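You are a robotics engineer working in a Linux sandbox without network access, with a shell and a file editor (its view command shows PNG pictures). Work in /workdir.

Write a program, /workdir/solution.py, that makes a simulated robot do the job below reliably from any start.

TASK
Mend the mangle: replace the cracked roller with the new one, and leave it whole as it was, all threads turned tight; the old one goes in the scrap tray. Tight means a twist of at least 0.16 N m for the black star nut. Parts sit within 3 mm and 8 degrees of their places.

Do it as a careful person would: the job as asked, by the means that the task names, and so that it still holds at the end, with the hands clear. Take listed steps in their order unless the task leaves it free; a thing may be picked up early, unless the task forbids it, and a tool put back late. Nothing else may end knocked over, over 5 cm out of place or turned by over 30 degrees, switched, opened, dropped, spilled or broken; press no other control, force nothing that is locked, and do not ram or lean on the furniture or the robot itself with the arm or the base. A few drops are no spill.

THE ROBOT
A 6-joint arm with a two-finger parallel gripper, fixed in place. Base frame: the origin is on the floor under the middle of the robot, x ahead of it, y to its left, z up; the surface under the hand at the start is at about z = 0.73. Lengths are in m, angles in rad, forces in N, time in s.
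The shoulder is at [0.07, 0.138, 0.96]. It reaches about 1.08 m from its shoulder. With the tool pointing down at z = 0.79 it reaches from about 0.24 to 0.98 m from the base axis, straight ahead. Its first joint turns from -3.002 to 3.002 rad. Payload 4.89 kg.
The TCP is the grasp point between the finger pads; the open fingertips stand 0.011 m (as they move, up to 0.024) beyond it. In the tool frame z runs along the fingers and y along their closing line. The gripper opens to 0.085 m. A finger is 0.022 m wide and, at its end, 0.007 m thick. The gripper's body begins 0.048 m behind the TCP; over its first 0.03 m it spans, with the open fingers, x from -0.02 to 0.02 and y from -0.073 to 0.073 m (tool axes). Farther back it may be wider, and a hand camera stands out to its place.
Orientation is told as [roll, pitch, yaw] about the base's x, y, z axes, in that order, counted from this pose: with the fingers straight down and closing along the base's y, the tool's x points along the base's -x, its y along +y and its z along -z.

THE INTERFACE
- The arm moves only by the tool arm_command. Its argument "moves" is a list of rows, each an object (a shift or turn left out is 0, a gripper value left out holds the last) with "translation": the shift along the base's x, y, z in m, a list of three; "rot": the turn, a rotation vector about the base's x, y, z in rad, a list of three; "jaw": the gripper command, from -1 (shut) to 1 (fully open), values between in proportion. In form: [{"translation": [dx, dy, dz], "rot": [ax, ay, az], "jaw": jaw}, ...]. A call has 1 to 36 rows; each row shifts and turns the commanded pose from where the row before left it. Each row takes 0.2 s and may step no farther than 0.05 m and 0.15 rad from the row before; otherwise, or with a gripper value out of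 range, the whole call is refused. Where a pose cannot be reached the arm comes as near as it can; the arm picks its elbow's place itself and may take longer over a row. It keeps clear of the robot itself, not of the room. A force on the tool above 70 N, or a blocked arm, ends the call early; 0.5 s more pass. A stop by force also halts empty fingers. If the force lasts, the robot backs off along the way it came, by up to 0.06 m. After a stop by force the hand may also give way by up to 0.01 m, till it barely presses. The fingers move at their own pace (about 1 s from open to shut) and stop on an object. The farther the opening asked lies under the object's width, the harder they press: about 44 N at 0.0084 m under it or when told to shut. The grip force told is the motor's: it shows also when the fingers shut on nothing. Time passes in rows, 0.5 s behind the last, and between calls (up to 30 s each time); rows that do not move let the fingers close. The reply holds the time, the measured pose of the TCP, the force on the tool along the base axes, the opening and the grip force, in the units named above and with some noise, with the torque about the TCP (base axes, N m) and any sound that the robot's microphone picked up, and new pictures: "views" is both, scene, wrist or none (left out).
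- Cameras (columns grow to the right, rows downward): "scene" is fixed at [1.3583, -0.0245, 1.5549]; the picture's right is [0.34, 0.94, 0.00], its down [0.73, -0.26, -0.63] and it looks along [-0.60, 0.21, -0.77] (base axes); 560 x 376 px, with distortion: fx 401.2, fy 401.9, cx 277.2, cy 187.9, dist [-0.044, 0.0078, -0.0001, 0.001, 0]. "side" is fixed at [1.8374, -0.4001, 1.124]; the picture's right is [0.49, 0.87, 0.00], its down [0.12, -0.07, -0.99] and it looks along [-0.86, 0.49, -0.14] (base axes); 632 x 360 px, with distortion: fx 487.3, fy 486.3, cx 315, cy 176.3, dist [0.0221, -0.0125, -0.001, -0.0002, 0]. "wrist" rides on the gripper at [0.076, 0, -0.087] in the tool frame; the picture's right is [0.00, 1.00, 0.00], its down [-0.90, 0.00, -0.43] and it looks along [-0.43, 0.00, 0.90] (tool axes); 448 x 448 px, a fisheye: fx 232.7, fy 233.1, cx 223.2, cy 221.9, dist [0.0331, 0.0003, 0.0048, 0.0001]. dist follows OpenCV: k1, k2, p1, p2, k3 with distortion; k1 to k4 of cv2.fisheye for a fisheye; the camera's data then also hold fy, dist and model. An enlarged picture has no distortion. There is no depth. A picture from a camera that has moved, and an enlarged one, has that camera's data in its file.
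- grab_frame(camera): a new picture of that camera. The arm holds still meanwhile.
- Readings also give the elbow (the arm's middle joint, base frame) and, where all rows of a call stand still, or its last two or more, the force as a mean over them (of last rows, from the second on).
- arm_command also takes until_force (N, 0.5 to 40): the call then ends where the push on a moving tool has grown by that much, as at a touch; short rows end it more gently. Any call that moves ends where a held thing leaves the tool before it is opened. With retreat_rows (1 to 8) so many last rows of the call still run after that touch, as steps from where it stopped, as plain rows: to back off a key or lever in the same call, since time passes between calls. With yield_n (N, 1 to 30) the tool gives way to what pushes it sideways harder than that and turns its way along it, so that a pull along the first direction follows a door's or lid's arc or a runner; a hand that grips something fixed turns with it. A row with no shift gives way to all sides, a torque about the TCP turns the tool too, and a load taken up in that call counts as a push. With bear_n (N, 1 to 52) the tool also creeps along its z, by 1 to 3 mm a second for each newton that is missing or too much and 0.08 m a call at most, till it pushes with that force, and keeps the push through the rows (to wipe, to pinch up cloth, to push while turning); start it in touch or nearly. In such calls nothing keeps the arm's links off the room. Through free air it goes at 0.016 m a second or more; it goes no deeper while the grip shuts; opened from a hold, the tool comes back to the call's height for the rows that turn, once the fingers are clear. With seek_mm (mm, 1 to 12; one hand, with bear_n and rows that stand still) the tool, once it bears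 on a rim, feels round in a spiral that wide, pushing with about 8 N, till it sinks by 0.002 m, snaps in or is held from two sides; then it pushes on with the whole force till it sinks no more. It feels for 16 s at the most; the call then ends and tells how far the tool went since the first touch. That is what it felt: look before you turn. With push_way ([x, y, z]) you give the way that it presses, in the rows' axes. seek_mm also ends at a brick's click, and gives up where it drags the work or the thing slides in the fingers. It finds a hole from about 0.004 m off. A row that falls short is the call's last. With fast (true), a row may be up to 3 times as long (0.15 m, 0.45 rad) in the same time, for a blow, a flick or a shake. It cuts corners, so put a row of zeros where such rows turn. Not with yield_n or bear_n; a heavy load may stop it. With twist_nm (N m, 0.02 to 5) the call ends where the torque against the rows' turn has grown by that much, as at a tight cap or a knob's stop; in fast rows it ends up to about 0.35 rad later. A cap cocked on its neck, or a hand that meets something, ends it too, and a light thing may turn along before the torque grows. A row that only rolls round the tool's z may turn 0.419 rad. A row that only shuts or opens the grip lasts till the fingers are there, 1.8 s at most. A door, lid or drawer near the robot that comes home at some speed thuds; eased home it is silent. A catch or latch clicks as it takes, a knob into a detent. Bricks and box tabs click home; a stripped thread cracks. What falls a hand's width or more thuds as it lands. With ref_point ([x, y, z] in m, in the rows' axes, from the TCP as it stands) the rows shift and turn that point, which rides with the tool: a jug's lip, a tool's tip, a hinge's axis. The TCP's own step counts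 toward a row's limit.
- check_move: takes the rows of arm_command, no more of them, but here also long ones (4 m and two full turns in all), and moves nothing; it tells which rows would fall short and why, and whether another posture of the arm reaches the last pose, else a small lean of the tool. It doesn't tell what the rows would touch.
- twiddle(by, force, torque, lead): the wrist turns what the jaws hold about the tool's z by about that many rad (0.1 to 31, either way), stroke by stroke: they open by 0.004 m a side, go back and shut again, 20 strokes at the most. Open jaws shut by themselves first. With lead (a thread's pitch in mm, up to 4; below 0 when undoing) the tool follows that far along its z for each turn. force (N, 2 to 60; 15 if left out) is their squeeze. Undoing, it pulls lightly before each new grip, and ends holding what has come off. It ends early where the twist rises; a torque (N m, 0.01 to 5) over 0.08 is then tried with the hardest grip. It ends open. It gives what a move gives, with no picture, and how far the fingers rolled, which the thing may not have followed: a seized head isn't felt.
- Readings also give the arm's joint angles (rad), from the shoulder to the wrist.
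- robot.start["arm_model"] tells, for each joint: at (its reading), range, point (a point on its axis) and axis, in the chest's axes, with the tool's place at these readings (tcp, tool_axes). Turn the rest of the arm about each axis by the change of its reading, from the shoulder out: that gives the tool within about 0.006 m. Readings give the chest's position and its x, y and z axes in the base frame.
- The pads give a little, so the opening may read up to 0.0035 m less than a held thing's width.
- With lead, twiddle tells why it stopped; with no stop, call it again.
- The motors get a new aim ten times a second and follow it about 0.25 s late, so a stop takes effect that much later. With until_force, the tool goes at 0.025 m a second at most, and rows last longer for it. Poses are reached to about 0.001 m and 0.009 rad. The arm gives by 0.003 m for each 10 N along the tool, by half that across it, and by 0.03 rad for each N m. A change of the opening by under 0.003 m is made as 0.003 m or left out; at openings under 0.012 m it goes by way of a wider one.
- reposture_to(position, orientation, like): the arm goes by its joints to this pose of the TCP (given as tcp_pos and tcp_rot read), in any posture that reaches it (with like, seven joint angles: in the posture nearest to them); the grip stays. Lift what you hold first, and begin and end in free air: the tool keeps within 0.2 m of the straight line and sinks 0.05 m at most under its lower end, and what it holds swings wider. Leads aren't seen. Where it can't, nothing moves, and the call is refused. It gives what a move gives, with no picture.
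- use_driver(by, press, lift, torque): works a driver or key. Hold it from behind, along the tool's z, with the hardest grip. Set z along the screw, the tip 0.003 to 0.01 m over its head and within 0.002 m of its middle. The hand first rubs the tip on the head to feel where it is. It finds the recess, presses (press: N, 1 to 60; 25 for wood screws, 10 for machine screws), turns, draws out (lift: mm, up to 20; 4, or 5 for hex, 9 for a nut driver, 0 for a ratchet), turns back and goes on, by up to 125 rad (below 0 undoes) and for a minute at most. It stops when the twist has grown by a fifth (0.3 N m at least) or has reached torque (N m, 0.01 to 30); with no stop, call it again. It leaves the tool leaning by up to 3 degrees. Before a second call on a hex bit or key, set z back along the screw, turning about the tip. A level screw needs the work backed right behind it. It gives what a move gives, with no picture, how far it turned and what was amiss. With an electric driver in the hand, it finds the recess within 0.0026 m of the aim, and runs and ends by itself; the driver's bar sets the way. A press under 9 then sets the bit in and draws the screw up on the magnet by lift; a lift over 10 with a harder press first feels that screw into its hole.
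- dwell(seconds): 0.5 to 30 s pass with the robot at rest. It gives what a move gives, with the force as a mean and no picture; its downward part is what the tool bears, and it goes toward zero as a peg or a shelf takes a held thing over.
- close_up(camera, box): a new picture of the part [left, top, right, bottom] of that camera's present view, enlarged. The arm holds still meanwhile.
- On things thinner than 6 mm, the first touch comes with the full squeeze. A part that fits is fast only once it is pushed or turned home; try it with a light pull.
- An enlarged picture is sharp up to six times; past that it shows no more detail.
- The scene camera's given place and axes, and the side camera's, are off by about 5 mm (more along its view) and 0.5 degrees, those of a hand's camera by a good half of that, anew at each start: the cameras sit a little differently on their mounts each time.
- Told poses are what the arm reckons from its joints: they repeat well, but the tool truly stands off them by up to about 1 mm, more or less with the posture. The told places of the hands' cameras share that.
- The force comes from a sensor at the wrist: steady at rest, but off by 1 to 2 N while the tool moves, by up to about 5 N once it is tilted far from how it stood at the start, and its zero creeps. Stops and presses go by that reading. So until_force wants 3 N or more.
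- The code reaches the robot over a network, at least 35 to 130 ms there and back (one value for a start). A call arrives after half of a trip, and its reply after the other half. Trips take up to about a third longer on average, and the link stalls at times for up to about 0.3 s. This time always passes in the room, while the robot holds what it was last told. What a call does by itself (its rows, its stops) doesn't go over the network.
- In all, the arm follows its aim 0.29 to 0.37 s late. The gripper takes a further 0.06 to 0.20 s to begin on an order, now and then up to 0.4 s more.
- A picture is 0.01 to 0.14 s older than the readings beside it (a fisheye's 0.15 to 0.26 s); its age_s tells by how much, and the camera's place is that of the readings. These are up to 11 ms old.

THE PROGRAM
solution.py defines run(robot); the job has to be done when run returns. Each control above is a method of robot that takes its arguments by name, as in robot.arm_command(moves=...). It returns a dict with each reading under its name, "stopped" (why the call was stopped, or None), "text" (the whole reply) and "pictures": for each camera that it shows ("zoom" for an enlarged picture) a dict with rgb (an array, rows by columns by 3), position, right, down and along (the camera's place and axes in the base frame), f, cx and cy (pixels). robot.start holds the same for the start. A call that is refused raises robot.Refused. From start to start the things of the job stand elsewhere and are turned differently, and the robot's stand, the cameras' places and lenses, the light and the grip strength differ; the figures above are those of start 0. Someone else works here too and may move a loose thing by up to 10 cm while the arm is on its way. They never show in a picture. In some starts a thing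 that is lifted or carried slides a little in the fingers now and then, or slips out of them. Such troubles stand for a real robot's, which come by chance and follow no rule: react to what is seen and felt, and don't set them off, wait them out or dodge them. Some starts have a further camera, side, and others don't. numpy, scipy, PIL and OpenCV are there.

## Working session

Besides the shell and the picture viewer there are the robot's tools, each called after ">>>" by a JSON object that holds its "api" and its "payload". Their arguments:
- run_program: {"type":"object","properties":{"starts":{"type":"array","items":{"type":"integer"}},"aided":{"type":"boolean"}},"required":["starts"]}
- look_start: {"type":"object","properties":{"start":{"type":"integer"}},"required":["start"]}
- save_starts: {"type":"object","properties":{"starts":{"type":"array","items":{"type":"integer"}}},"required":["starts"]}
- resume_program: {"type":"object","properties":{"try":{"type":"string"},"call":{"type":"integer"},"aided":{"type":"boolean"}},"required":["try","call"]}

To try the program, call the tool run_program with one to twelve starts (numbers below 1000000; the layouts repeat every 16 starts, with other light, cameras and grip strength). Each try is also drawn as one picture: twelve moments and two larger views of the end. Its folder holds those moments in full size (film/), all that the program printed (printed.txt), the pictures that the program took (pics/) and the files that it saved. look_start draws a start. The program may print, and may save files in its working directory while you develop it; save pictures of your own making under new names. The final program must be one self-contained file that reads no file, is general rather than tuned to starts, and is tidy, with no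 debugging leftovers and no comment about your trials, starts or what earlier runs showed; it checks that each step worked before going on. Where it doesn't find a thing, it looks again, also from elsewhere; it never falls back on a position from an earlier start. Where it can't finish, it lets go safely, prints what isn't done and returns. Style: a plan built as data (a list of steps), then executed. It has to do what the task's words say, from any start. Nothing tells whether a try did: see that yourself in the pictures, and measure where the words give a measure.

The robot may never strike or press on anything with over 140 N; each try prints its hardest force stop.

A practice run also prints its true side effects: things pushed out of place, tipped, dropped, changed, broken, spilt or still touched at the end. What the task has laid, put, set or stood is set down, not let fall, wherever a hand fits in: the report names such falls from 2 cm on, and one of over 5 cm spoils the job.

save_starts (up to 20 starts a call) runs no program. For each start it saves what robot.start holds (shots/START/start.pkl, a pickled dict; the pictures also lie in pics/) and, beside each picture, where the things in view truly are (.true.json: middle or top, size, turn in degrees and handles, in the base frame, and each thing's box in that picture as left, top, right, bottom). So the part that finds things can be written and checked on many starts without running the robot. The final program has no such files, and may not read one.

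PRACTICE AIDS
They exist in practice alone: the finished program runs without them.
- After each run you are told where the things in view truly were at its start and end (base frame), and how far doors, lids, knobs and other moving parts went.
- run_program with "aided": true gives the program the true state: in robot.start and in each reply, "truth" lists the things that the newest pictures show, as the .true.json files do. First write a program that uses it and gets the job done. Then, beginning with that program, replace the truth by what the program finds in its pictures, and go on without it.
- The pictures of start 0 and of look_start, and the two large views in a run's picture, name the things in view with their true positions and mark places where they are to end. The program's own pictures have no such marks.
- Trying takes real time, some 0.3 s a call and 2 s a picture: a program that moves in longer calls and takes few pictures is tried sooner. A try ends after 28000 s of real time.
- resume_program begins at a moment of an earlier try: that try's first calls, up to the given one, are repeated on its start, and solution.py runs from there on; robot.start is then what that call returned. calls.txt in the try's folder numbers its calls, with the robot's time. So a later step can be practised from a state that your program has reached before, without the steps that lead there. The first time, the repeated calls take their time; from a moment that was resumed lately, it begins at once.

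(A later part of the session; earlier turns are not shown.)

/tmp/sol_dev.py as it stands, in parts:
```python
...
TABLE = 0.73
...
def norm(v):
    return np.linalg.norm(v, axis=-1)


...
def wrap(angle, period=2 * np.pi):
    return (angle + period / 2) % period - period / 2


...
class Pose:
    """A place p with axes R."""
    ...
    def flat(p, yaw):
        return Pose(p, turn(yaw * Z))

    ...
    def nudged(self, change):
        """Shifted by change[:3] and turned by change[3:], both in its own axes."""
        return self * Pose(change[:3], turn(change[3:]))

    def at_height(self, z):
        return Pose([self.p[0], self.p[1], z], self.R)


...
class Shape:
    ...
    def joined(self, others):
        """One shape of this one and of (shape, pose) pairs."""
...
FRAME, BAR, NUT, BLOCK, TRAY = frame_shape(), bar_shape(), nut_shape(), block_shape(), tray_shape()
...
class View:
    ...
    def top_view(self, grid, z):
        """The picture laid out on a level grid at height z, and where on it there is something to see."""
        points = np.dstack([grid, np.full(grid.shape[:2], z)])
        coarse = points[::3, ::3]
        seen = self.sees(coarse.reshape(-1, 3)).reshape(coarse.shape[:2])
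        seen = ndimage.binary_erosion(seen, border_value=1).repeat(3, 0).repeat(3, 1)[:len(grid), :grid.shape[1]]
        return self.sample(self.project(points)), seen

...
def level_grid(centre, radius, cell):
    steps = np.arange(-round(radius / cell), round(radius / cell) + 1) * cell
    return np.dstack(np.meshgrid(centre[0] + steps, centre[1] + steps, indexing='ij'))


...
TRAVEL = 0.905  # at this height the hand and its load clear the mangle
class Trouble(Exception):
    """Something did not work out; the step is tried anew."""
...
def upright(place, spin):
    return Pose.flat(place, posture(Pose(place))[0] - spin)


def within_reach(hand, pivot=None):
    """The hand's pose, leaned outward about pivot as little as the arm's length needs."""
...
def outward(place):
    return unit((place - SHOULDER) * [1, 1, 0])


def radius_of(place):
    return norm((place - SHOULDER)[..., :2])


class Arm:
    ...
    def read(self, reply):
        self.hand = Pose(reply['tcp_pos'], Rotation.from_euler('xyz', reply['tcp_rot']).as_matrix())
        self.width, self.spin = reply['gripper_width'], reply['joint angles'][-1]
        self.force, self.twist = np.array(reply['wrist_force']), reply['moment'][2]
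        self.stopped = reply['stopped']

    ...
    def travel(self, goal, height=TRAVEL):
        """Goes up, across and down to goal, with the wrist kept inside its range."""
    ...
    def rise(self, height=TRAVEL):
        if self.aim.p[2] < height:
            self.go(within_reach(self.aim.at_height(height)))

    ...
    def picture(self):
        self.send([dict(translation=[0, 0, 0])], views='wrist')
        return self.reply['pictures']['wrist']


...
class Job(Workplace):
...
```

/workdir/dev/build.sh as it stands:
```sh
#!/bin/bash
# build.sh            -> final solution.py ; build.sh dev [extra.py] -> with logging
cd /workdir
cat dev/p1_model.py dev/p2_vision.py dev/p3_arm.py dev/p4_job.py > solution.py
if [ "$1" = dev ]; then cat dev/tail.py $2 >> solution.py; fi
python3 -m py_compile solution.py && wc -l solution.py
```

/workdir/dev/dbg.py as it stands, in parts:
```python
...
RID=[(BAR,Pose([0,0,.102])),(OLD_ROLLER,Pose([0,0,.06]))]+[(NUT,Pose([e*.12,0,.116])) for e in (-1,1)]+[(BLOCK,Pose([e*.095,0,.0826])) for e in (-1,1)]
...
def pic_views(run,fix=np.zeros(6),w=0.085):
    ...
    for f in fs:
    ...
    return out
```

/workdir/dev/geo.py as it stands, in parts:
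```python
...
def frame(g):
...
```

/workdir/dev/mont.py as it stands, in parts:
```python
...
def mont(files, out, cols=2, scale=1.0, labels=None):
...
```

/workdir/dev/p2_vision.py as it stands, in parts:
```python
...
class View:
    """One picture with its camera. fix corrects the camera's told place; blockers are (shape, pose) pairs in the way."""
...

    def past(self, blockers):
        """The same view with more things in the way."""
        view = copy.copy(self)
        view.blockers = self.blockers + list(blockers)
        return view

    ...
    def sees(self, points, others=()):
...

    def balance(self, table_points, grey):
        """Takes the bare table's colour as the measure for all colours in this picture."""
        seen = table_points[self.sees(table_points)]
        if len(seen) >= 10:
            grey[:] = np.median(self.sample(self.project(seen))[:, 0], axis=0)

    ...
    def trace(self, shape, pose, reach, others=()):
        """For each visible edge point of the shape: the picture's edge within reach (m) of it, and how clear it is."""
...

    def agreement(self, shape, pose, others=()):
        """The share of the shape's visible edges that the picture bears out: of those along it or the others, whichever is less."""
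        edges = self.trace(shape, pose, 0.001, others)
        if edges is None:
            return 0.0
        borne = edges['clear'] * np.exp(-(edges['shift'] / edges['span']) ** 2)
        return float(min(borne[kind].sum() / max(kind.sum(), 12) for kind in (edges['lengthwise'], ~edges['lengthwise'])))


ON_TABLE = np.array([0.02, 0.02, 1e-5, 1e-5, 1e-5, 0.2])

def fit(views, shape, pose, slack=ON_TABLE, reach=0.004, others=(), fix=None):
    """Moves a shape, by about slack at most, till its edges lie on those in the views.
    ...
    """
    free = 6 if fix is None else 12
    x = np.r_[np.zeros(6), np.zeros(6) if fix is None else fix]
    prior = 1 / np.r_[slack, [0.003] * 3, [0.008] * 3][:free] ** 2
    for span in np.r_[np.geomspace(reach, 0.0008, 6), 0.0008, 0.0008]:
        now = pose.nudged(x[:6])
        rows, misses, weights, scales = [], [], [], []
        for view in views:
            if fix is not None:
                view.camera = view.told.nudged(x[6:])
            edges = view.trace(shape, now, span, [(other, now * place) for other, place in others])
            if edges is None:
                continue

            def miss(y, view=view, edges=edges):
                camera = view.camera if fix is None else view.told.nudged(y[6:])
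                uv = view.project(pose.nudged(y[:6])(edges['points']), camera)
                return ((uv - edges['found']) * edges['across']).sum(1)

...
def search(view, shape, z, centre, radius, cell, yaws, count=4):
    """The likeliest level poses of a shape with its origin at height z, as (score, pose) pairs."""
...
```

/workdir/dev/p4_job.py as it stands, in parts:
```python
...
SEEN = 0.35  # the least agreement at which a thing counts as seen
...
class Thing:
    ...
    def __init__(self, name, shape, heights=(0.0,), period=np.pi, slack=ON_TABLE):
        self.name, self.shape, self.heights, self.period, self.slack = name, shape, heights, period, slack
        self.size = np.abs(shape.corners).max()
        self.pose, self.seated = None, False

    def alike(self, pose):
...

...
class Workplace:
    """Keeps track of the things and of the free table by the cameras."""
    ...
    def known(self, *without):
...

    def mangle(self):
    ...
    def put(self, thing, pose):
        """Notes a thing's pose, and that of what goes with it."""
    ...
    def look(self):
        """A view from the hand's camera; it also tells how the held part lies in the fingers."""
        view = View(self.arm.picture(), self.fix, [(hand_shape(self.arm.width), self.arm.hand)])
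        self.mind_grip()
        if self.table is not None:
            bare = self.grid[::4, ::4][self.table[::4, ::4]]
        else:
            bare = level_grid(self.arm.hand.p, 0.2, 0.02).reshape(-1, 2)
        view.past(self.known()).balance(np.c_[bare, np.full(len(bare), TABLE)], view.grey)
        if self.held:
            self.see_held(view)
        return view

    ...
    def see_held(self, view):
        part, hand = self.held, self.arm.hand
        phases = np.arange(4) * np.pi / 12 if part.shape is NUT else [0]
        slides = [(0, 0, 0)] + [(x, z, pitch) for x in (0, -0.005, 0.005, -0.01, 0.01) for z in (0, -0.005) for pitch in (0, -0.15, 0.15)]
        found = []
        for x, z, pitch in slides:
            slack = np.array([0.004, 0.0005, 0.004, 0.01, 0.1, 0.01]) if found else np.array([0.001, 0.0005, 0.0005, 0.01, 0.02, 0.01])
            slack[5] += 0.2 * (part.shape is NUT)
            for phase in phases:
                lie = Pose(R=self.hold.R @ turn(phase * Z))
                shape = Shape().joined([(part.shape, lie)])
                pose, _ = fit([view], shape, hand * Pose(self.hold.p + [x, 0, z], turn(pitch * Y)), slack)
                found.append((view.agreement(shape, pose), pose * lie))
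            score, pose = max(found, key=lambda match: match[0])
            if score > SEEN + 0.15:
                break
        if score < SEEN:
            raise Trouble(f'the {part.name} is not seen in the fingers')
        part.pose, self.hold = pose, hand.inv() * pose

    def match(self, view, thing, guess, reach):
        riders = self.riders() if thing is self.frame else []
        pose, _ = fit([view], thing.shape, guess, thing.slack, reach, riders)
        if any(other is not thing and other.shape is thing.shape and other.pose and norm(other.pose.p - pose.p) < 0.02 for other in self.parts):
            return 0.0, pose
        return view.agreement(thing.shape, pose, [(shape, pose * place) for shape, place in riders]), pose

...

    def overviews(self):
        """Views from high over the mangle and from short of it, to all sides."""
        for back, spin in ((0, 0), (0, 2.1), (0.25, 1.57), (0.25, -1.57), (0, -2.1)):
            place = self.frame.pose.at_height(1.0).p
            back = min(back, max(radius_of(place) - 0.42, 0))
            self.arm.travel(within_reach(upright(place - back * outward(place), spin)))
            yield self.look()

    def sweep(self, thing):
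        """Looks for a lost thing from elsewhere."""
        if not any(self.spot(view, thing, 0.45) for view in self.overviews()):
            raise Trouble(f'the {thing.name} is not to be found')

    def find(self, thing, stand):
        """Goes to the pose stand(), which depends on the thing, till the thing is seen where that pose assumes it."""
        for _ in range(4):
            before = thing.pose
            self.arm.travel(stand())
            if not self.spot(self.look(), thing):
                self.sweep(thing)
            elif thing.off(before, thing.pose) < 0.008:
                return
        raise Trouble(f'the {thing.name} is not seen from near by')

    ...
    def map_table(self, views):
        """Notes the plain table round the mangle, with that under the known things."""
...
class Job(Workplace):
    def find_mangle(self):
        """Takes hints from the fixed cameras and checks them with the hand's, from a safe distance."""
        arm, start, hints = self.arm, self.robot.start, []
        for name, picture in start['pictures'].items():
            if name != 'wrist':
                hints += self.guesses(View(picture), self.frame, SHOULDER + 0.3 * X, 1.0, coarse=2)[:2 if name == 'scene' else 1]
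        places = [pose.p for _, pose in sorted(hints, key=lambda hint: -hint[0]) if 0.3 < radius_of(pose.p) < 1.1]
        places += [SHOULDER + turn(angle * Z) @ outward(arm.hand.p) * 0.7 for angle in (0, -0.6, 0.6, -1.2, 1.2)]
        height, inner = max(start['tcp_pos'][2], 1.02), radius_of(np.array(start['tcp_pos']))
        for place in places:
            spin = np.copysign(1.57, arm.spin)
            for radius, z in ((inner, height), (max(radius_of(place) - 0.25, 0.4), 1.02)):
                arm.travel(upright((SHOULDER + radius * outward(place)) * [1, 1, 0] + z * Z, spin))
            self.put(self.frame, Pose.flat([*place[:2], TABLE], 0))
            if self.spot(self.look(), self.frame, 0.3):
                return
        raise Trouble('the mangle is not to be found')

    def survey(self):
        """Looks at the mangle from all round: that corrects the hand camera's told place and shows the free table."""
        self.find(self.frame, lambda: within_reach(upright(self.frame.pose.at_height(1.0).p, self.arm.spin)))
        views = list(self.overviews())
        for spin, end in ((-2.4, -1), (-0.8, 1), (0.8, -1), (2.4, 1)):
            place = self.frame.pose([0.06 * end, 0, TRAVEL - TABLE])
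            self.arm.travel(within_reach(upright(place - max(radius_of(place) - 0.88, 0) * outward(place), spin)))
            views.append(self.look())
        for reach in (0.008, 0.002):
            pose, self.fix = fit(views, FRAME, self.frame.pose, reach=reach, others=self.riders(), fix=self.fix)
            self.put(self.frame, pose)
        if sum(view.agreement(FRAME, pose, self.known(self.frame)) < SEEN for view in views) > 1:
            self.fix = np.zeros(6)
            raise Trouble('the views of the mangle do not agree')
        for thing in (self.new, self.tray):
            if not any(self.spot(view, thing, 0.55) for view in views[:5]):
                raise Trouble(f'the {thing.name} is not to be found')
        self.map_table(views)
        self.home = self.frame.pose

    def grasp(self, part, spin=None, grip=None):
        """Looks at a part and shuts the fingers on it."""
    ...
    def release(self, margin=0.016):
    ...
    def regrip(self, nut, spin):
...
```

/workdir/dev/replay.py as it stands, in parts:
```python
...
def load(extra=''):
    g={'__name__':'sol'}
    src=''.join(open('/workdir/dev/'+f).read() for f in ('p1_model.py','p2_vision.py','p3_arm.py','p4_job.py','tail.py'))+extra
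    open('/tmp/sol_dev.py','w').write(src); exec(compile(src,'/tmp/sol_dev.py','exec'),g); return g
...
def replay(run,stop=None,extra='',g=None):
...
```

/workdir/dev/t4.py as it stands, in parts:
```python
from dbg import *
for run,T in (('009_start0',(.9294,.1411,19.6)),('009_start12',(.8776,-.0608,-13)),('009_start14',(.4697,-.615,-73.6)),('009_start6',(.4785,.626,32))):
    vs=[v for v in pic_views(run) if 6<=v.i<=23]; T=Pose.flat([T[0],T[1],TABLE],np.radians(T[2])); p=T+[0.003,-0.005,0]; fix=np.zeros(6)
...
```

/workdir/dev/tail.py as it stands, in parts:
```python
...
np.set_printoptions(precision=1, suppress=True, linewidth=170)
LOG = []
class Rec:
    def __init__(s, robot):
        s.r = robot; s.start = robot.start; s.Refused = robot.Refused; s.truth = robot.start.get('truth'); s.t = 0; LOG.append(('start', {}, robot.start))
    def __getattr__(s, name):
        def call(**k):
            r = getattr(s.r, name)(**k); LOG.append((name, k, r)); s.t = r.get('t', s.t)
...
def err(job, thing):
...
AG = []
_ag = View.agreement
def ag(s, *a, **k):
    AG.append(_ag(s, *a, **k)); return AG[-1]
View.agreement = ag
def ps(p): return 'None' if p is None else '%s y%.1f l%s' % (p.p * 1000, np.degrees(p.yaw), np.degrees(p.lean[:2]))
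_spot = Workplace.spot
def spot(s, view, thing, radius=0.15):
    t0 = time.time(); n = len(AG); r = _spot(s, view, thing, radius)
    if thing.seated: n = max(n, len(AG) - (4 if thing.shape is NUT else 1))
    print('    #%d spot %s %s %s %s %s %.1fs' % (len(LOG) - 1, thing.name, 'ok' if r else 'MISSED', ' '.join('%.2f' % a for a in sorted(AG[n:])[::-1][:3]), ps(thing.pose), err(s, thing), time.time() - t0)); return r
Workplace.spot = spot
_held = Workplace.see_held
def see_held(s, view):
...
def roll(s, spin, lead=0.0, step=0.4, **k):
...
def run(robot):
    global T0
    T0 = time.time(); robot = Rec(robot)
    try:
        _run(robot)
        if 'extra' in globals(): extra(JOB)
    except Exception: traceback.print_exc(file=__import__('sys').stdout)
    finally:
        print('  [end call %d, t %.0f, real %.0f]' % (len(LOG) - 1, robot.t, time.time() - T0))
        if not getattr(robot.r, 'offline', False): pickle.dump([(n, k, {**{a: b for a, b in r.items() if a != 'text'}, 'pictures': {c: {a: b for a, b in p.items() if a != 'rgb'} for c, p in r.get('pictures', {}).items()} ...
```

View /workdir/dev/m.png

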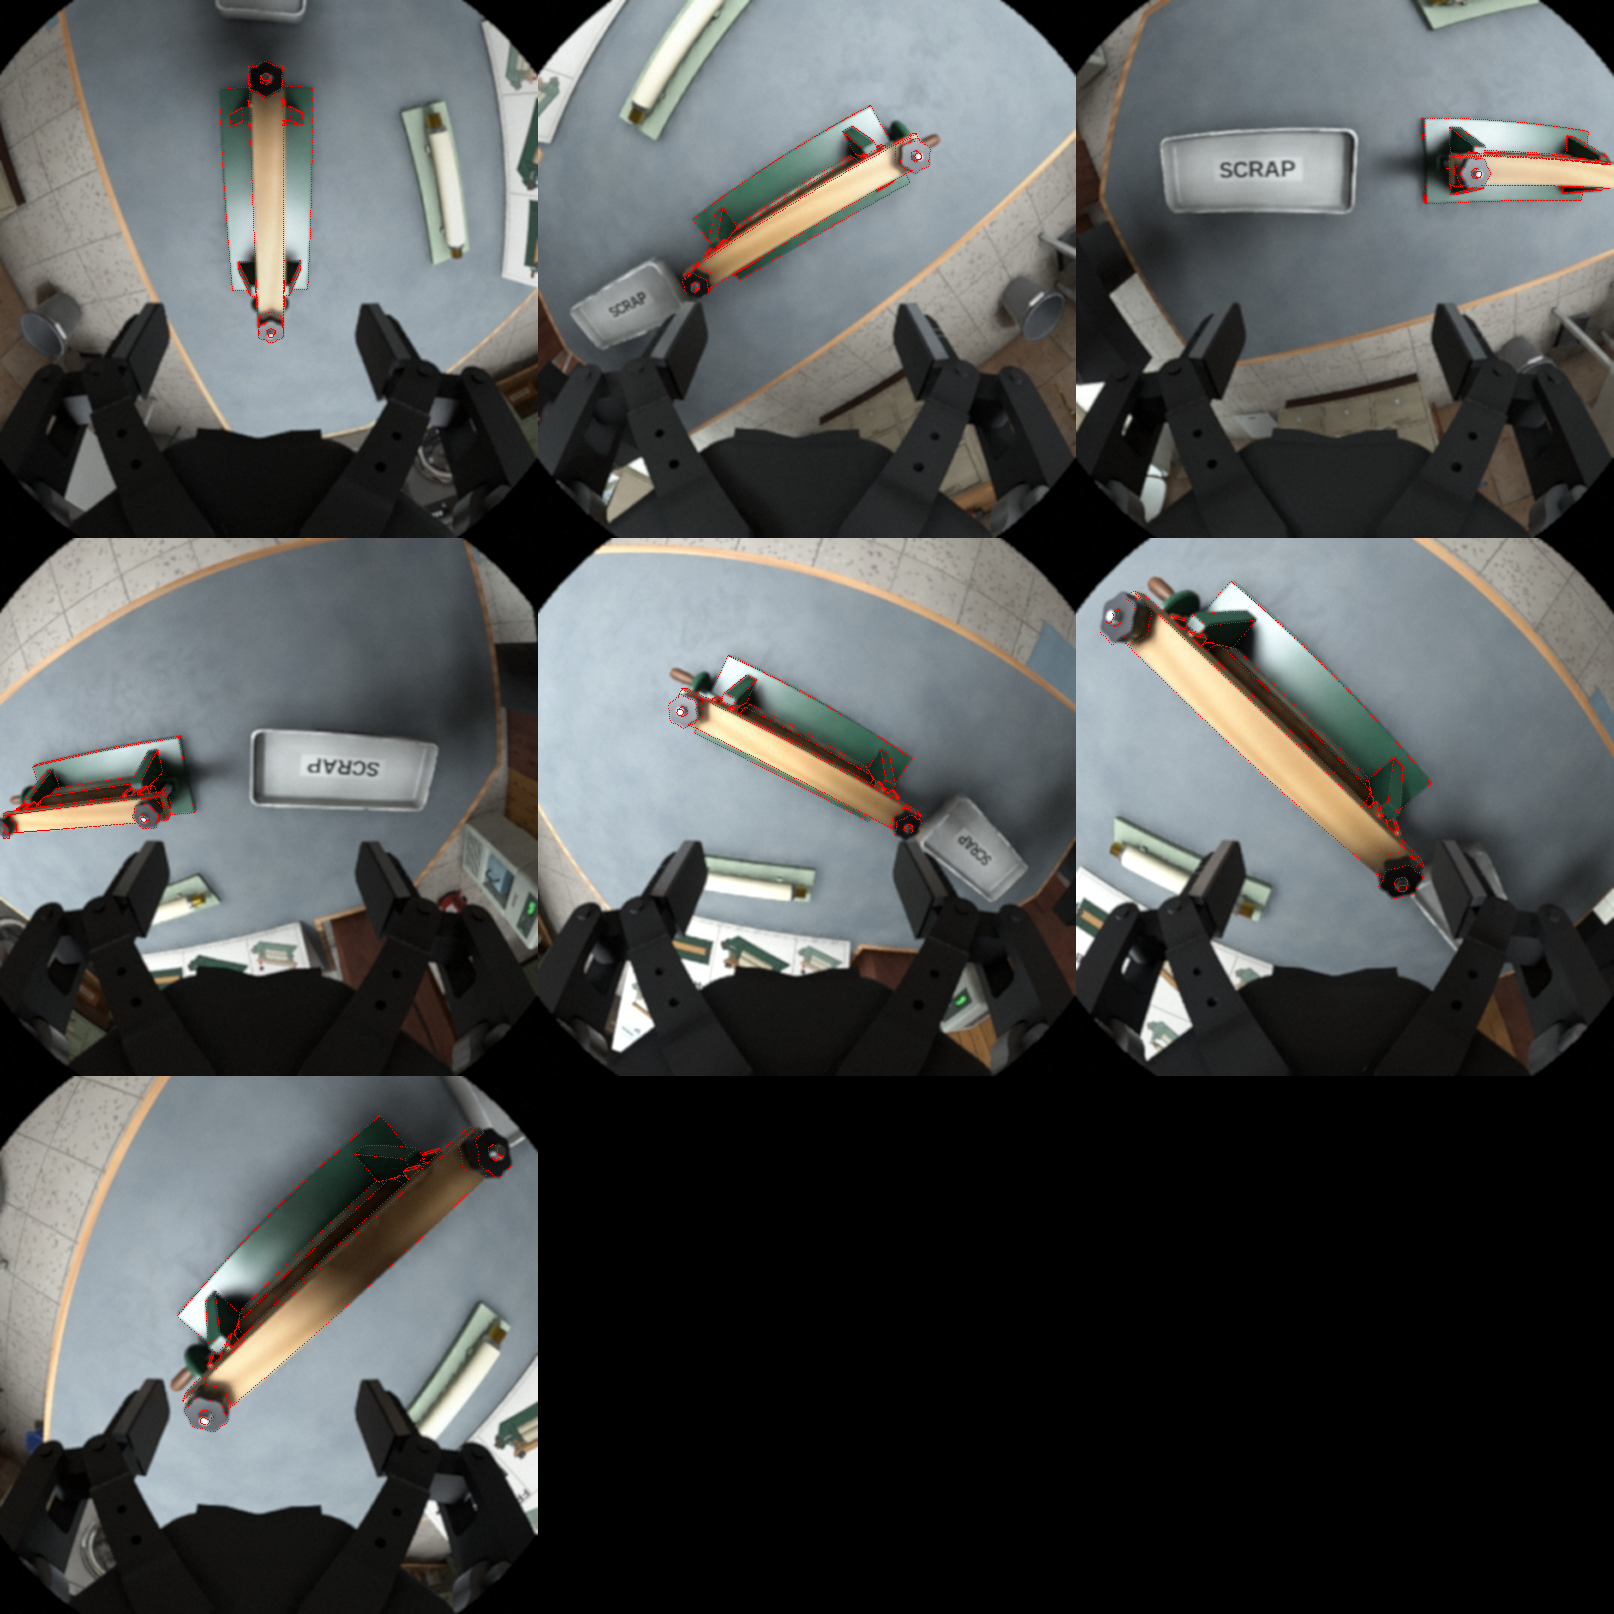

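```bash
cd /workdir; python3 - <<'E'
s=open('dev/p2_vision.py').read()
a=s.index('    def agreement('); b=s.index('ON_TABLE =')
s=s[:a]+'''    def agreement(self, shape, pose, others=(), strict=True):
        """The share of the shape's visible edges that the picture bears out; if strict, both along and across the shape."""
        edges = self.trace(shape, pose, 0.001, others)
        if edges is None:
            return 0.0
        borne = edges['clear'] * np.exp(-(edges['shift'] / edges['span']) ** 2)
        kinds = (borne[edges['lengthwise']], borne[~edges['lengthwise']]) if strict else (borne,)
        return float(min(kind.sum() / max(len(kind), 12) for kind in kinds))


'''+s[b:]
s=s.replace('''    def balance(self, table_points, grey):
        """Takes the bare table's colour as the measure for all colours in this picture."""
        seen = table_points[self.sees(table_points)]
        if len(seen) >= 10:
            grey[:] = np.median''','''    def balance(self, table_points, others=()):
        """Takes the bare table's colour as the measure for all colours in this picture."""
        seen = table_points[self.sees(table_points, others)]
        if len(seen) >= 10:
            self.grey = np.median''')
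s=s.replace('''    def past(self, blockers):''','''    def correct(self, fix):
        self.camera = self.told.nudged(fix)

    def past(self, blockers):''')
s=s.replace('''            if fix is not None:
                view.camera = view.told.nudged(x[6:])
''','''            if fix is not None:
                view.correct(x[6:])
''')
open('dev/p2_vision.py','w').write(s)

s=open('dev/p4_job.py').read()
s=s.replace("view.past(self.known()).balance(np.c_[bare, np.full(len(bare), TABLE)], view.grey)","view.balance(np.c_[bare, np.full(len(bare), TABLE)], self.known())")
a=s.index('    def match('); b=s.index('    def overviews(')
s=s[:a]+'''    def match(self, views, thing, guess, reach):
        """The thing's pose fitted from a guess, and its score: of several views, two must bear it out."""
        riders = self.riders() if thing is self.frame else []
        pose, _ = fit(views, thing.shape, guess, thing.slack * ([0.1, 0.1, 1, 1, 1, 1] if thing.seated else 1), reach, riders)
        if any(other is not thing and other.shape is thing.shape and other.pose and norm(other.pose.p - pose.p) < 0.02 for other in self.parts):
            return 0.0, pose
        riders = [(shape, pose * place) for shape, place in riders]
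        return sorted(view.agreement(thing.shape, pose, riders, not thing.seated) for view in views)[-2:][0], pose

    def guesses(self, view, thing, centre, radius):
        shape = thing.shape.joined(self.riders()) if thing is self.frame else thing.shape
        cell = np.clip(thing.size / 40, 0.0015, 0.004) * (2 if radius > 0.3 else 1)
        yaws = np.linspace(0, thing.period, int(thing.period / min(1.6 * cell / thing.size, 0.2)), endpoint=False)
        return [guess for height in thing.heights for guess in search(view, shape, TABLE + height, centre, radius, cell, yaws)]

    def spot(self, views, thing, radius=0.15):
        """Matches a thing where it was last, or else within radius of there, and tells whether it was seen."""
        if thing.seated and not self.spot(views, self.frame, radius):
            return False
        last = (self.frame.pose * thing.seat).at_height(thing.pose.p[2]) if thing.seated else thing.pose
        views = [view.past(self.known(*(self.mangle() if thing is self.frame else [thing]))) for view in views]
        found = [self.match(views, thing, last * Pose.flat(0 * Z, phase), 0.004) for phase in thing.phases] if last else []
        if not thing.seated and not any(score > SEEN + 0.15 for score, _ in found):
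            guesses = [guess for view in views for guess in self.guesses(view, thing, (last or self.frame.pose).p, radius)]
            found += [self.match(views, thing, guess, 0.008) for _, guess in sorted(guesses, key=lambda guess: -guess[0])[:10]]
        score, pose = max(found, key=lambda match: match[0], default=(0, None))
        if score >= SEEN:
            self.put(thing, min(thing.alike(pose), key=lambda twin: abs(wrap(twin.yaw - (last or pose).yaw))))
        return score >= SEEN

'''+s[b:]
s=s.replace("        self.pose, self.seated = None, False\n","        self.phases = np.arange(4) * period / 4 if shape is NUT else [0]\n        self.pose, self.seated = None, False\n")
s=s.replace("        phases = np.arange(4) * np.pi / 12 if part.shape is NUT else [0]\n","").replace("for phase in phases:","for phase in part.phases:")
s=s.replace('''        if not any(self.spot(view, thing, 0.45) for view in self.overviews()):
            raise Trouble(f'the {thing.name} is not to be found')
''','''        if not self.spot(list(self.overviews()), thing, 0.55):
            raise Trouble(f'the {thing.name} is not to be found')
''')
s=s.replace("self.spot(self.look(),","self.spot([self.look()],")
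s=s.replace("SHOULDER + 0.3 * X, 1.0, coarse=2)","SHOULDER + 0.3 * X, 1.0)")
a=s.index("        self.find(self.frame, lambda: within_reach(upright(self.frame.pose.at_height(1.0).p, self.arm.spin)))"); b=s.index('        self.map_table(views)')
s=s[:a]+'''        views = list(self.overviews())
        for spin, end in ((-2.4, -1), (-0.8, 1), (0.8, -1), (2.4, 1)):
            place = self.frame.pose([0.06 * end, 0, TRAVEL - TABLE])
            self.arm.travel(within_reach(upright(place - max(radius_of(place) - 0.88, 0) * outward(place), spin)))
            views.append(self.look())
        places = [self.frame.pose.p for view in views if self.spot([view], self.frame)]
        if len(places) < 5:
            raise Trouble('the mangle is not seen from all round')
        pose, fix = fit(views, FRAME.joined(self.riders()), Pose(np.mean(places, 0), self.frame.pose.R), reach=0.012, fix=self.fix)
        pose, fix = fit(views, FRAME, pose, reach=0.003, others=self.riders(), fix=fix)
        self.put(self.frame, pose)
        if sum(view.agreement(FRAME, pose, self.known(self.frame)) < SEEN for view in views) > 1:
            raise Trouble('the views of the mangle do not agree')
        self.fix = fix
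        for thing in (self.new, self.tray):
            if not self.spot(views[:5], thing, 0.55):
                raise Trouble(f'the {thing.name} is not to be found')
'''+s[b:]
open('dev/p4_job.py','w').write(s)
s=open('dev/tail.py').read()
s=s.replace('''AG = []
_ag = View.agreement
def ag(s, *a, **k):
    AG.append(_ag(s, *a, **k)); return AG[-1]
View.agreement = ag
''','''AG = []; MS = []
_ag = View.agreement
def ag(s, *a, **k):
    AG.append(_ag(s, *a, **k)); return AG[-1]
View.agreement = ag
_match = Workplace.match
def match(s, views, thing, *a):
    r = _match(s, views, thing, *a); MS.append((thing, *r)); return r
Workplace.match = match
''')
a=s.index('def spot('); b=s.index('Workplace.spot = spot')
s=s[:a]+'''def spot(s, view, thing, radius=0.15):
    t0 = time.time(); n = len(MS); r = _spot(s, view, thing, radius)
    ms = sorted([m[1:] for m in MS[n:] if m[0] is thing], key=lambda m: -m[0]) or [(0, Pose())]
    rival = max([m[0] for m in ms if norm(m[1].p - ms[0][1].p) > 0.008], default=0)
    print('    #%d spot %s %s %.2f/%.2f n%d %s %s %.1fs' % (len(LOG) - 1, thing.name, 'ok' if r else 'MISSED', ms[0][0], rival, len(ms), ps(thing.pose), err(s, thing), time.time() - t0)); return r
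'''+s[b:]
# keep the tool reply short: details go to a file
s=s.replace("LOG = []\n","""LOG = []
import builtins; TRACE = []
def print(*a, **k):
    line = ' '.join(map(str, a)); TRACE.append(line)
    if not line.startswith('   ') and not line.startswith('  [call') or globals().get('VERBOSE'): builtins.print(line)
""")
s=s.replace("except Exception: traceback.print_exc(file=__import__('sys').stdout)","except Exception: print(traceback.format_exc())")
s=s.replace("        if not getattr(robot.r, 'offline', False): pickle.dump(","        if not getattr(robot.r, 'offline', False): open('trace.txt', 'w').write('\\n'.join(TRACE) + '\\n'); pickle.dump(")
s=s.replace("    if not line.startswith('   ') and not line.startswith('  [call') or","    if (line.startswith('  ') and not line.startswith('   ') and not line.startswith('  [call') and not line.startswith('  fix')) or line[:1] in 'NT' or")
open('dev/tail.py','w').write(s)
s=open('dev/replay.py').read()
s=s.replace("g={'__name__':'sol'}","g={'__name__':'sol','VERBOSE':True}")
open('dev/replay.py','w').write(s)
E
cat > dev/x_tight.py <<'E'
def extra(job):
    arm = job.arm
    if not all(n.seated for n in job.nuts) or not job.new.seated: return
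    for k, nut in enumerate(job.nuts):
        if radius_of(nut.pose.p) > 0.885: continue
        job.grasp(nut, 0); print('    EXTRA breakaway', nut.name)
        for i in range(25): arm.roll(arm.spin - (0.01 if i < 10 else 0.1))
        print('    EXTRA tighten on')
        for i in range(50):
            arm.roll(arm.spin + 0.1)
            if arm.spin > 2.7: job.regrip(nut, -2.0)
        job.release(); arm.rise()
E
dev/build.sh dev dev/x_tight.py
```

```text
1250 solution.py
```

>>> {"api": "run_program", "payload": {"starts": [5,12,14,1], "aided": true}}

```text
start 5: the program ran to its end; ended at 201 s after 80 calls; force stops 0; side effects: none; picture: runs/010_start5/film.png
truly, at the start (base frame, m): mangle middle [0.787, 0.152, 0.795], turned 0.0 degrees; new roller middle [0.882, 0.385, 0.757], turned -31.0 degrees; pressure block middle [0.669, 0.151, 0.813], turned 0.0 degrees; pressure block middle [0.859, 0.152, 0.812], turned 0.0 degrees; wooden spring bar middle [0.764, 0.152, 0.832], turned 0.0 degrees; black star nut middle [0.644, 0.151, 0.846], turned 0.0 degrees; black star nut middle [0.884, 0.152, 0.846], turned 0.0 degrees; cracked roller middle [0.764, 0.151, 0.79], turned 0.0 degrees; scrap tray top [0.51, 0.52, 0.734], turned -57.0 degrees
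truly, at the end (base frame, m): mangle middle [0.787, 0.152, 0.795], turned 0.0 degrees; new roller middle [0.882, 0.385, 0.757], turned -31.0 degrees; pressure block middle [0.669, 0.151, 0.813], turned 0.0 degrees; pressure block middle [0.859, 0.152, 0.812], turned 0.0 degrees; wooden spring bar middle [0.764, 0.152, 0.832], turned 0.0 degrees; black star nut middle [0.644, 0.151, 0.846], turned 0.0 degrees; black star nut middle [0.884, 0.152, 0.846], turned 0.0 degrees; cracked roller middle [0.764, 0.151, 0.79], turned 0.0 degrees; scrap tray top [0.51, 0.52, 0.734], turned -57.0 degrees; roller cradle middle [0.882, 0.385, 0.739], turned -31.0 degrees; mangle leaflet middle [1.021, 0.547, 0.863], turned -48.0 degrees
  the new roller is not to be found
  the scrap tray is not to be found
  the scrap tray is not to be found
  the scrap tray is not to be found
Not done: survey the table; bring the mangle within reach; unscrew the first nut; lay the first nut aside; unscrew the second nut; lay the second nut aside; lay the spring bar aside; lay the first block aside; lay the second block aside; put the cracked roller in the scrap tray; fit the new roller; fit the first block; fit the second block; fit the spring bar; set the first nut on its stud; screw the first nut down; set the second nut on its stud; screw the second nut down; check that the first nut is tight; put the mangle back; withdraw the hand
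  [end call 80, t 201, real 235]

start 12: the program ran to its end; ended at 63 s after 25 calls; force stops 0; side effects: none; picture: runs/010_start12/film.png
truly, at the start (base frame, m): mangle middle [0.9, -0.066, 0.795], turned -13.0 degrees; new roller middle [0.912, 0.18, 0.757], turned 9.0 degrees; pressure block middle [0.785, -0.04, 0.813], turned -13.0 degrees; pressure block middle [0.97, -0.082, 0.812], turned -13.0 degrees; wooden spring bar middle [0.878, -0.06, 0.832], turned -13.0 degrees; black star nut middle [0.761, -0.035, 0.846], turned -13.0 degrees; black star nut middle [0.995, -0.088, 0.846], turned -13.0 degrees; cracked roller middle [0.878, -0.062, 0.79], turned -13.0 degrees; scrap tray top [0.542, 0.025, 0.734], turned -20.0 degrees; scrap tray middle [0.542, 0.025, 0.745], turned -20.0 degrees
truly, at the end (base frame, m): mangle middle [0.9, -0.066, 0.795], turned -13.0 degrees; new roller middle [0.912, 0.18, 0.757], turned 9.0 degrees; pressure block middle [0.785, -0.04, 0.813], turned -13.0 degrees; pressure block middle [0.97, -0.082, 0.812], turned -13.0 degrees; wooden spring bar middle [0.878, -0.06, 0.832], turned -13.0 degrees; black star nut middle [0.761, -0.035, 0.846], turned -13.0 degrees; black star nut middle [0.995, -0.088, 0.846], turned -13.0 degrees; cracked roller middle [0.878, -0.062, 0.79], turned -13.0 degrees; scrap tray top [0.542, 0.025, 0.734], turned -20.0 degrees; roller cradle middle [0.912, 0.18, 0.739], turned 9.0 degrees; mailer front wall middle [0.86, -0.11, 0.536], turned to -0.0 degrees (shut 90.0, open 0.0); scrap tray middle [0.542, 0.025, 0.745], turned -20.0 degrees
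truly, parts that move: airer winch crank turns from 0 (shut) to 1440 (open) degrees: 0 at the start, 0 to 0 on the way, 0 at the end; mailer front wall turns from 90 (shut) to 0 (open) degrees: -0 at the start, -0 to -0 on the way, -0 at the end
  there is no free way for the mangle
  there is no free way for the mangle
  there is no free way for the mangle
  there is no free way for the mangle
Not done: bring the mangle within reach; unscrew the first nut; lay the first nut aside; unscrew the second nut; lay the second nut aside; lay the spring bar aside; lay the first block aside; lay the second block aside; put the cracked roller in the scrap tray; fit the new roller; fit the first block; fit the second block; fit the spring bar; set the first nut on its stud; screw the first nut down; set the second nut on its stud; screw the second nut down; check that the first nut is tight; put the mangle back; withdraw the hand
  [end call 25, t 63, real 83]

start 14: the program ran to its end; ended at 191 s after 80 calls; force stops 0; side effects: none; picture: runs/010_start14/film.png
truly, at the start (base frame, m): mangle middle [0.476, -0.637, 0.795], turned -74.0 degrees; new roller middle [0.678, -0.54, 0.757], turned -82.0 degrees; pressure block middle [0.442, -0.524, 0.813], turned -74.0 degrees; pressure block middle [0.496, -0.706, 0.812], turned -74.0 degrees; wooden spring bar middle [0.47, -0.615, 0.832], turned -74.0 degrees; black star nut middle [0.435, -0.5, 0.846], turned -74.0 degrees; black star nut middle [0.503, -0.73, 0.846], turned -74.0 degrees; cracked roller middle [0.469, -0.615, 0.79], turned -74.0 degrees; scrap tray top [0.553, -0.214, 0.734], turned -105.0 degrees; scrap tray middle [0.553, -0.214, 0.745], turned -105.0 degrees
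truly, at the end (base frame, m): mangle middle [0.476, -0.637, 0.795], turned -74.0 degrees; new roller middle [0.678, -0.54, 0.757], turned -82.0 degrees; pressure block middle [0.442, -0.524, 0.813], turned -74.0 degrees; pressure block middle [0.496, -0.706, 0.812], turned -74.0 degrees; wooden spring bar middle [0.47, -0.615, 0.832], turned -74.0 degrees; black star nut middle [0.435, -0.5, 0.846], turned -74.0 degrees; black star nut middle [0.503, -0.73, 0.846], turned -74.0 degrees; cracked roller middle [0.469, -0.615, 0.79], turned -74.0 degrees; scrap tray top [0.553, -0.214, 0.734], turned -105.0 degrees; roller cradle middle [0.678, -0.54, 0.739], turned -82.0 degrees; mangle leaflet middle [0.906, -0.517, 0.863], turned -92.0 degrees
  the scrap tray is not to be found
  the scrap tray is not to be found
  the scrap tray is not to be found
  the scrap tray is not to be found
Not done: survey the table; bring the mangle within reach; unscrew the first nut; lay the first nut aside; unscrew the second nut; lay the second nut aside; lay the spring bar aside; lay the first block aside; lay the second block aside; put the cracked roller in the scrap tray; fit the new roller; fit the first block; fit the second block; fit the spring bar; set the first nut on its stud; screw the first nut down; set the second nut on its stud; screw the second nut down; check that the first nut is tight; put the mangle back; withdraw the hand
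  [end call 80, t 191, real 217]

start 1: the program ran to its end; ended at 1038 s after 683 calls; force stops 0; side effects: none; picture: runs/010_start1/film.png
truly, at the start (base frame, m): mangle middle [0.441, -0.433, 0.795], turned -173.0 degrees; new roller middle [0.658, -0.511, 0.757], turned -136.0 degrees; pressure block middle [0.557, -0.418, 0.813], turned -173.0 degrees; pressure block middle [0.369, -0.442, 0.812], turned -173.0 degrees; wooden spring bar middle [0.463, -0.431, 0.832], turned -173.0 degrees; black star nut middle [0.582, -0.415, 0.846], turned -173.0 degrees; black star nut middle [0.344, -0.445, 0.846], turned -173.0 degrees; cracked roller middle [0.463, -0.43, 0.79], turned -173.0 degrees; scrap tray top [0.8, -0.183, 0.734], turned -142.0 degrees
truly, at the end (base frame, m): mangle middle [0.44, -0.432, 0.795], turned -173.0 degrees; new roller middle [0.463, -0.429, 0.79], turned -173.0 degrees; pressure block middle [0.557, -0.417, 0.812], turned -173.0 degrees; pressure block middle [0.368, -0.441, 0.812], turned -173.0 degrees; wooden spring bar middle [0.463, -0.429, 0.831], turned -173.0 degrees; black star nut middle [0.582, -0.415, 0.845], turned -179.0 degrees; black star nut middle [0.344, -0.444, 0.845], turned 118.0 degrees; cracked roller middle [0.8, -0.184, 0.749], turned -142.0 degrees; scrap tray top [0.8, -0.183, 0.734], turned -142.0 degrees; roller cradle middle [0.658, -0.51, 0.739], turned -136.0 degrees; scrap tray middle [0.8, -0.183, 0.745], turned -142.0 degrees; mangle leaflet middle [0.845, -0.655, 0.863], turned -136.0 degrees; airer winch crank middle [0.933, -0.48, 1.155], turned to 0.0 degrees (shut 0.0, open 1440.0)
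truly, parts that move: airer winch crank turns from 0 (shut) to 1440 (open) degrees: 0 at the start, 0 to 0 on the way, 0 at the end
  the arm was stopped (stopped in row 6: the held thing left the tool; the commanded pose is now the measured one)
  the cracked roller has slipped out
  the arm was stopped (stopped in row 4: the held thing left the tool; the commanded pose is now the measured one)
  the spring bar has slipped out
The mangle is mended.
  [end call 683, t 1038, real 1772]
```

```bash
cd /workdir; grep -v "roll q6" runs/010_start1/trace.txt | sed 's/ l\[[^]]*\]//; s/  */ /g' | cut -c1-150 | sed -n '1,200p'
```

```text
grep: runs/010_start1/trace.txt: No such file or directory
```

View /workdir/runs/010_start1/film.png

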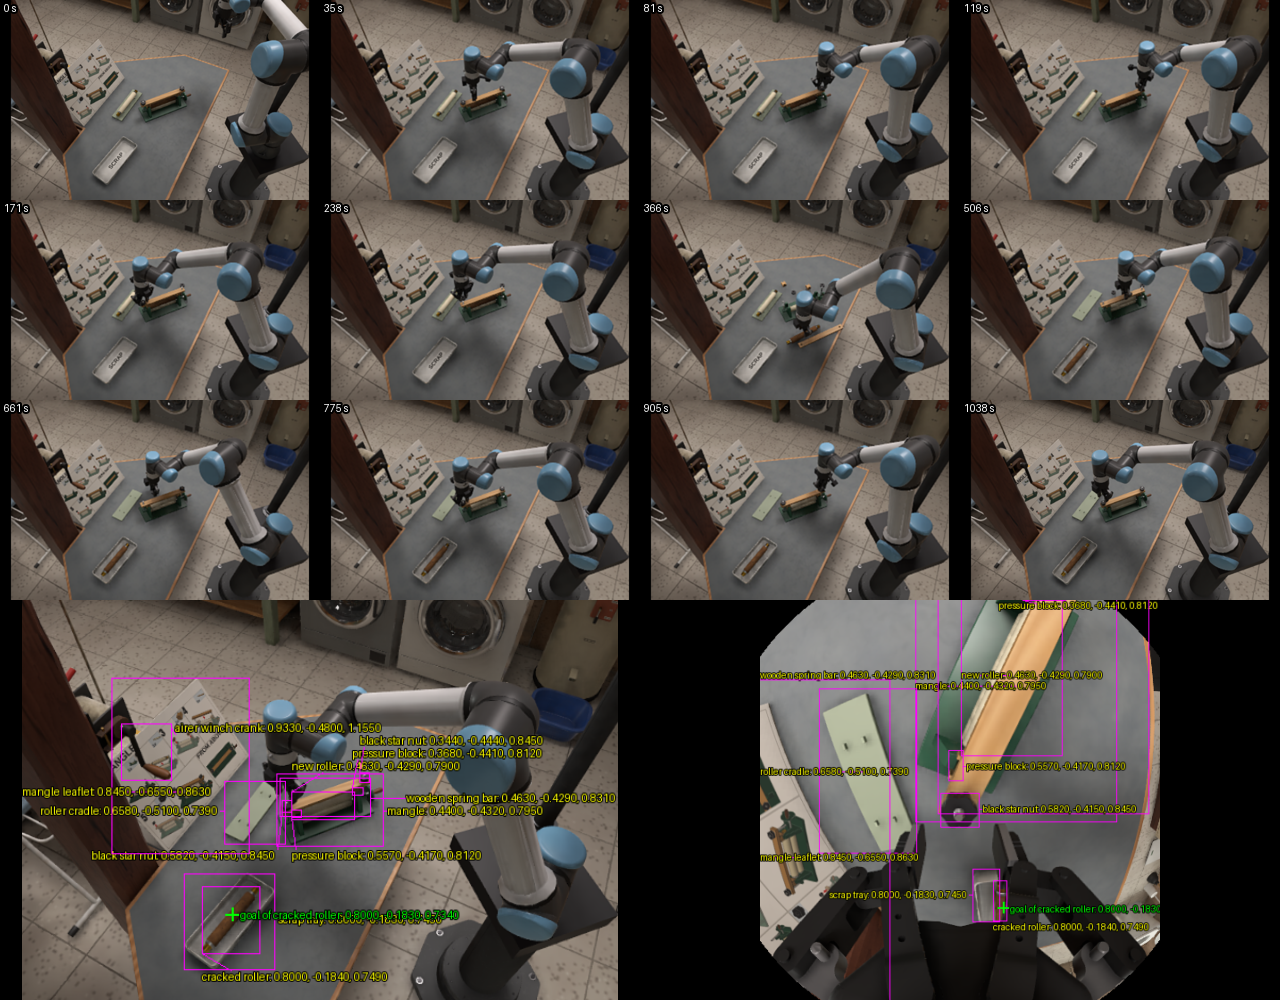

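```bash
cd /workdir; ls -la runs/010_start1 runs/010_start12 | grep -v "^total"; ls runs/010_start1/pics | wc -l; ls runs/010_start1/pics | head -30 | tr '\n' ' '; tail -n 12 solution.py | cut -c1-400; cat runs/010_start1/printed.txt; find / -name "trace.txt" -o -name "log.pkl" 2>/dev/null | head
```

```text
runs/010_start1:
drwxr-xr-x  4 agent agent    4096 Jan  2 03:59 .
drwxr-xr-x 17 agent agent    4096 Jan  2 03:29 ..
-rw-r--r--  1 agent agent   16275 Jan  1  1970 calls.txt
drwxr-xr-x  2 agent agent    4096 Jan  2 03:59 film
-rw-r--r--  1 agent agent 1464186 Jan  1  1970 film.png
drwxr-xr-x  2 agent agent   12288 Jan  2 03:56 pics
-rw-r--r--  1 agent agent     358 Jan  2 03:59 printed.txt
-rw-r--r--  1 agent agent   60345 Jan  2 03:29 solution.py

runs/010_start12:
drwxr-xr-x  4 agent agent    4096 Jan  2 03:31 .
drwxr-xr-x 17 agent agent    4096 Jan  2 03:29 ..
-rw-r--r--  1 agent agent     538 Jan  1  1970 calls.txt
drwxr-xr-x  2 agent agent    4096 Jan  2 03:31 film
-rw-r--r--  1 agent agent 1341879 Jan  1  1970 film.png
drwxr-xr-x  2 agent agent    4096 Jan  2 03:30 pics
-rw-r--r--  1 agent agent     718 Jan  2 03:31 printed.txt
-rw-r--r--  1 agent agent   60345 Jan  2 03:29 solution.py
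194
000_scene.json 000_scene.png 000_side.json 000_side.png 000_wrist.json 000_wrist.png 004_wrist.json 004_wrist.png 007_wrist.json 007_wrist.png 010_wrist.json 010_wrist.png 012_wrist.json 012_wrist.png 015_wrist.json 015_wrist.png 017_wrist.json 017_wrist.png 020_wrist.json 020_wrist.png 022_wrist.json 022_wrist.png 025_wrist.json 025_wrist.png 028_wrist.json 028_wrist.png 032_wrist.json 032_wrist.png 083_wrist.json 083_wrist.png def extra(job):
    arm = job.arm
    if not all(n.seated for n in job.nuts) or not job.new.seated: return
    for k, nut in enumerate(job.nuts):
        if radius_of(nut.pose.p) > 0.885: continue
        job.grasp(nut, 0); print('    EXTRA breakaway', nut.name)
        for i in range(25): arm.roll(arm.spin - (0.01 if i < 10 else 0.1))
        print('    EXTRA tighten on')
        for i in range(50):
            arm.roll(arm.spin + 0.1)
            if arm.spin > 2.7: job.regrip(nut, -2.0)
        job.release(); arm.rise()
  the arm was stopped (stopped in row 6: the held thing left the tool; the commanded pose is now the measured one)
  the cracked roller has slipped out
  the arm was stopped (stopped in row 4: the held thing left the tool; the commanded pose is now the measured one)
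  the spring bar has slipped out
The mangle is mended.
  [end call 683, t 1038, real 1772]
```

```bash
cd /workdir; sed -i "s/if not getattr(robot.r, 'offline', False): /if not globals().get('VERBOSE'): /" dev/tail.py
cat > dev/t5.py <<'E'
from dbg import *
ims=[]
for run in ('010_start5','010_start14'):
    vs=pic_views(run)[0:7]
    ims+=[np.ascontiguousarray(v.raw[:,:,::-1]) for v in vs]
mont(ims,'dev/m.png',7,0.6)
E
python3 dev/t5.py
```

```text
(no output)
```

View /workdir/dev/m.png

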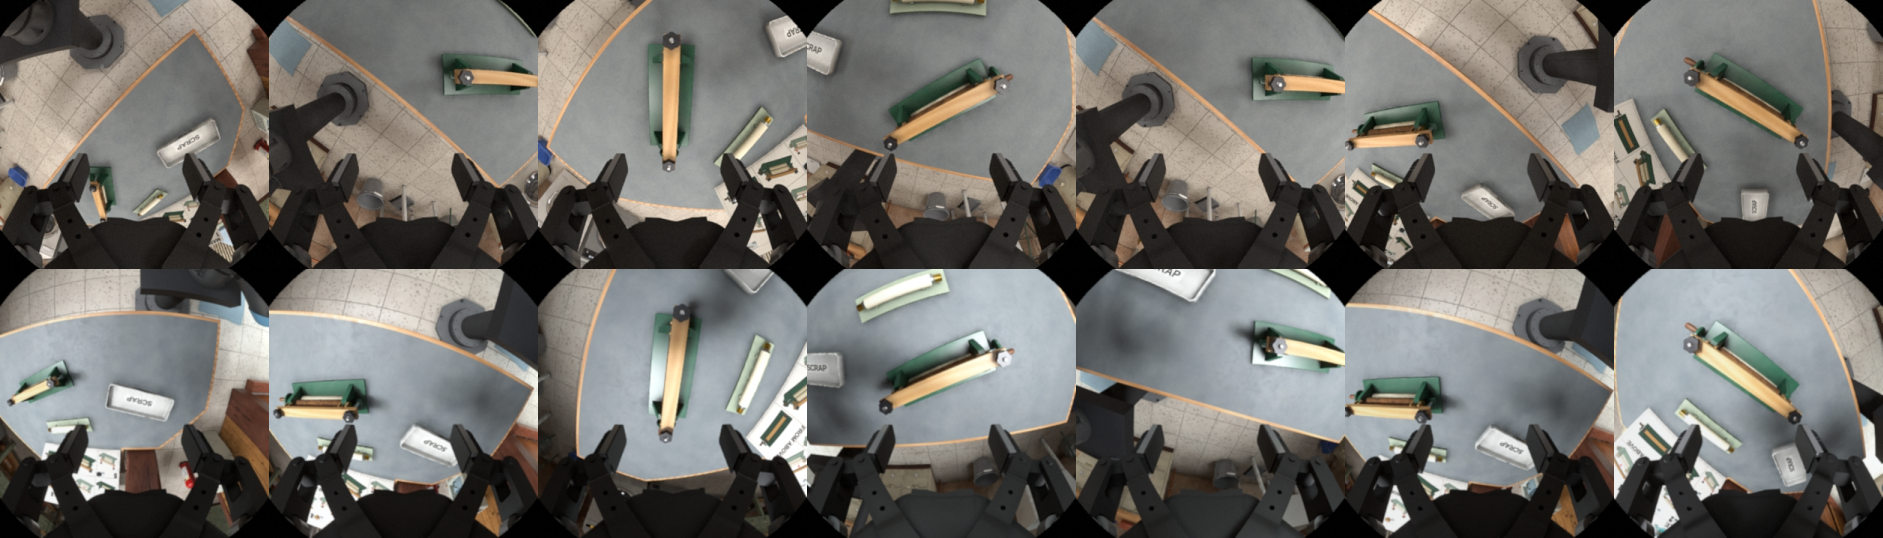

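```bash
cd /workdir; cat > dev/t6.py <<'E'
from dbg import *
class R: pass
ims=[]
for run,T in (('009_start0',(.9294,.1411,19.6)),('010_start12',(.8776,-.0608,-13)),('010_start14',(.4697,-.615,-73.6)),('009_start6',(.4785,.626,32)),('010_start5',(.764,.1515,0)),('010_start1',(.463,-.4305,7))):
    r=R(); r.start=pickle.load(open('shots/0/start.pkl','rb')); j=Job(r)
    vs=pic_views(run); vs=vs[:12] if run[:3]=='009' else vs[:11]
    j.put(j.frame,Pose.flat([T[0],T[1],TABLE],np.radians(T[2])))
    for v in vs:
        b=level_grid(j.frame.pose.p,0.2,0.02).reshape(-1,2); v.balance(np.c_[b,np.full(len(b),TABLE)],j.known())
    p,fix=fit(vs[2:],FRAME,j.frame.pose,reach=0.01,others=RID,fix=np.zeros(6))
    for v in vs: v.correct(fix)
    j.map_table(vs)
    acc=0;n=0
    for v in vs:
        rgb,seen=v.past(j.known()).top_view(j.grid,TABLE); acc=acc+rgb*seen[...,None]; n=n+seen
    im=(acc/np.maximum(n,1)[...,None]).astype(np.uint8)[:,:,::-1].copy(); im2=im.copy(); im2[j.table,0]=255
    ims+=[im,im2]
mont(ims,'dev/m.png',4,1.7)
E
python3 dev/t6.py
```

```text
(no output)
```

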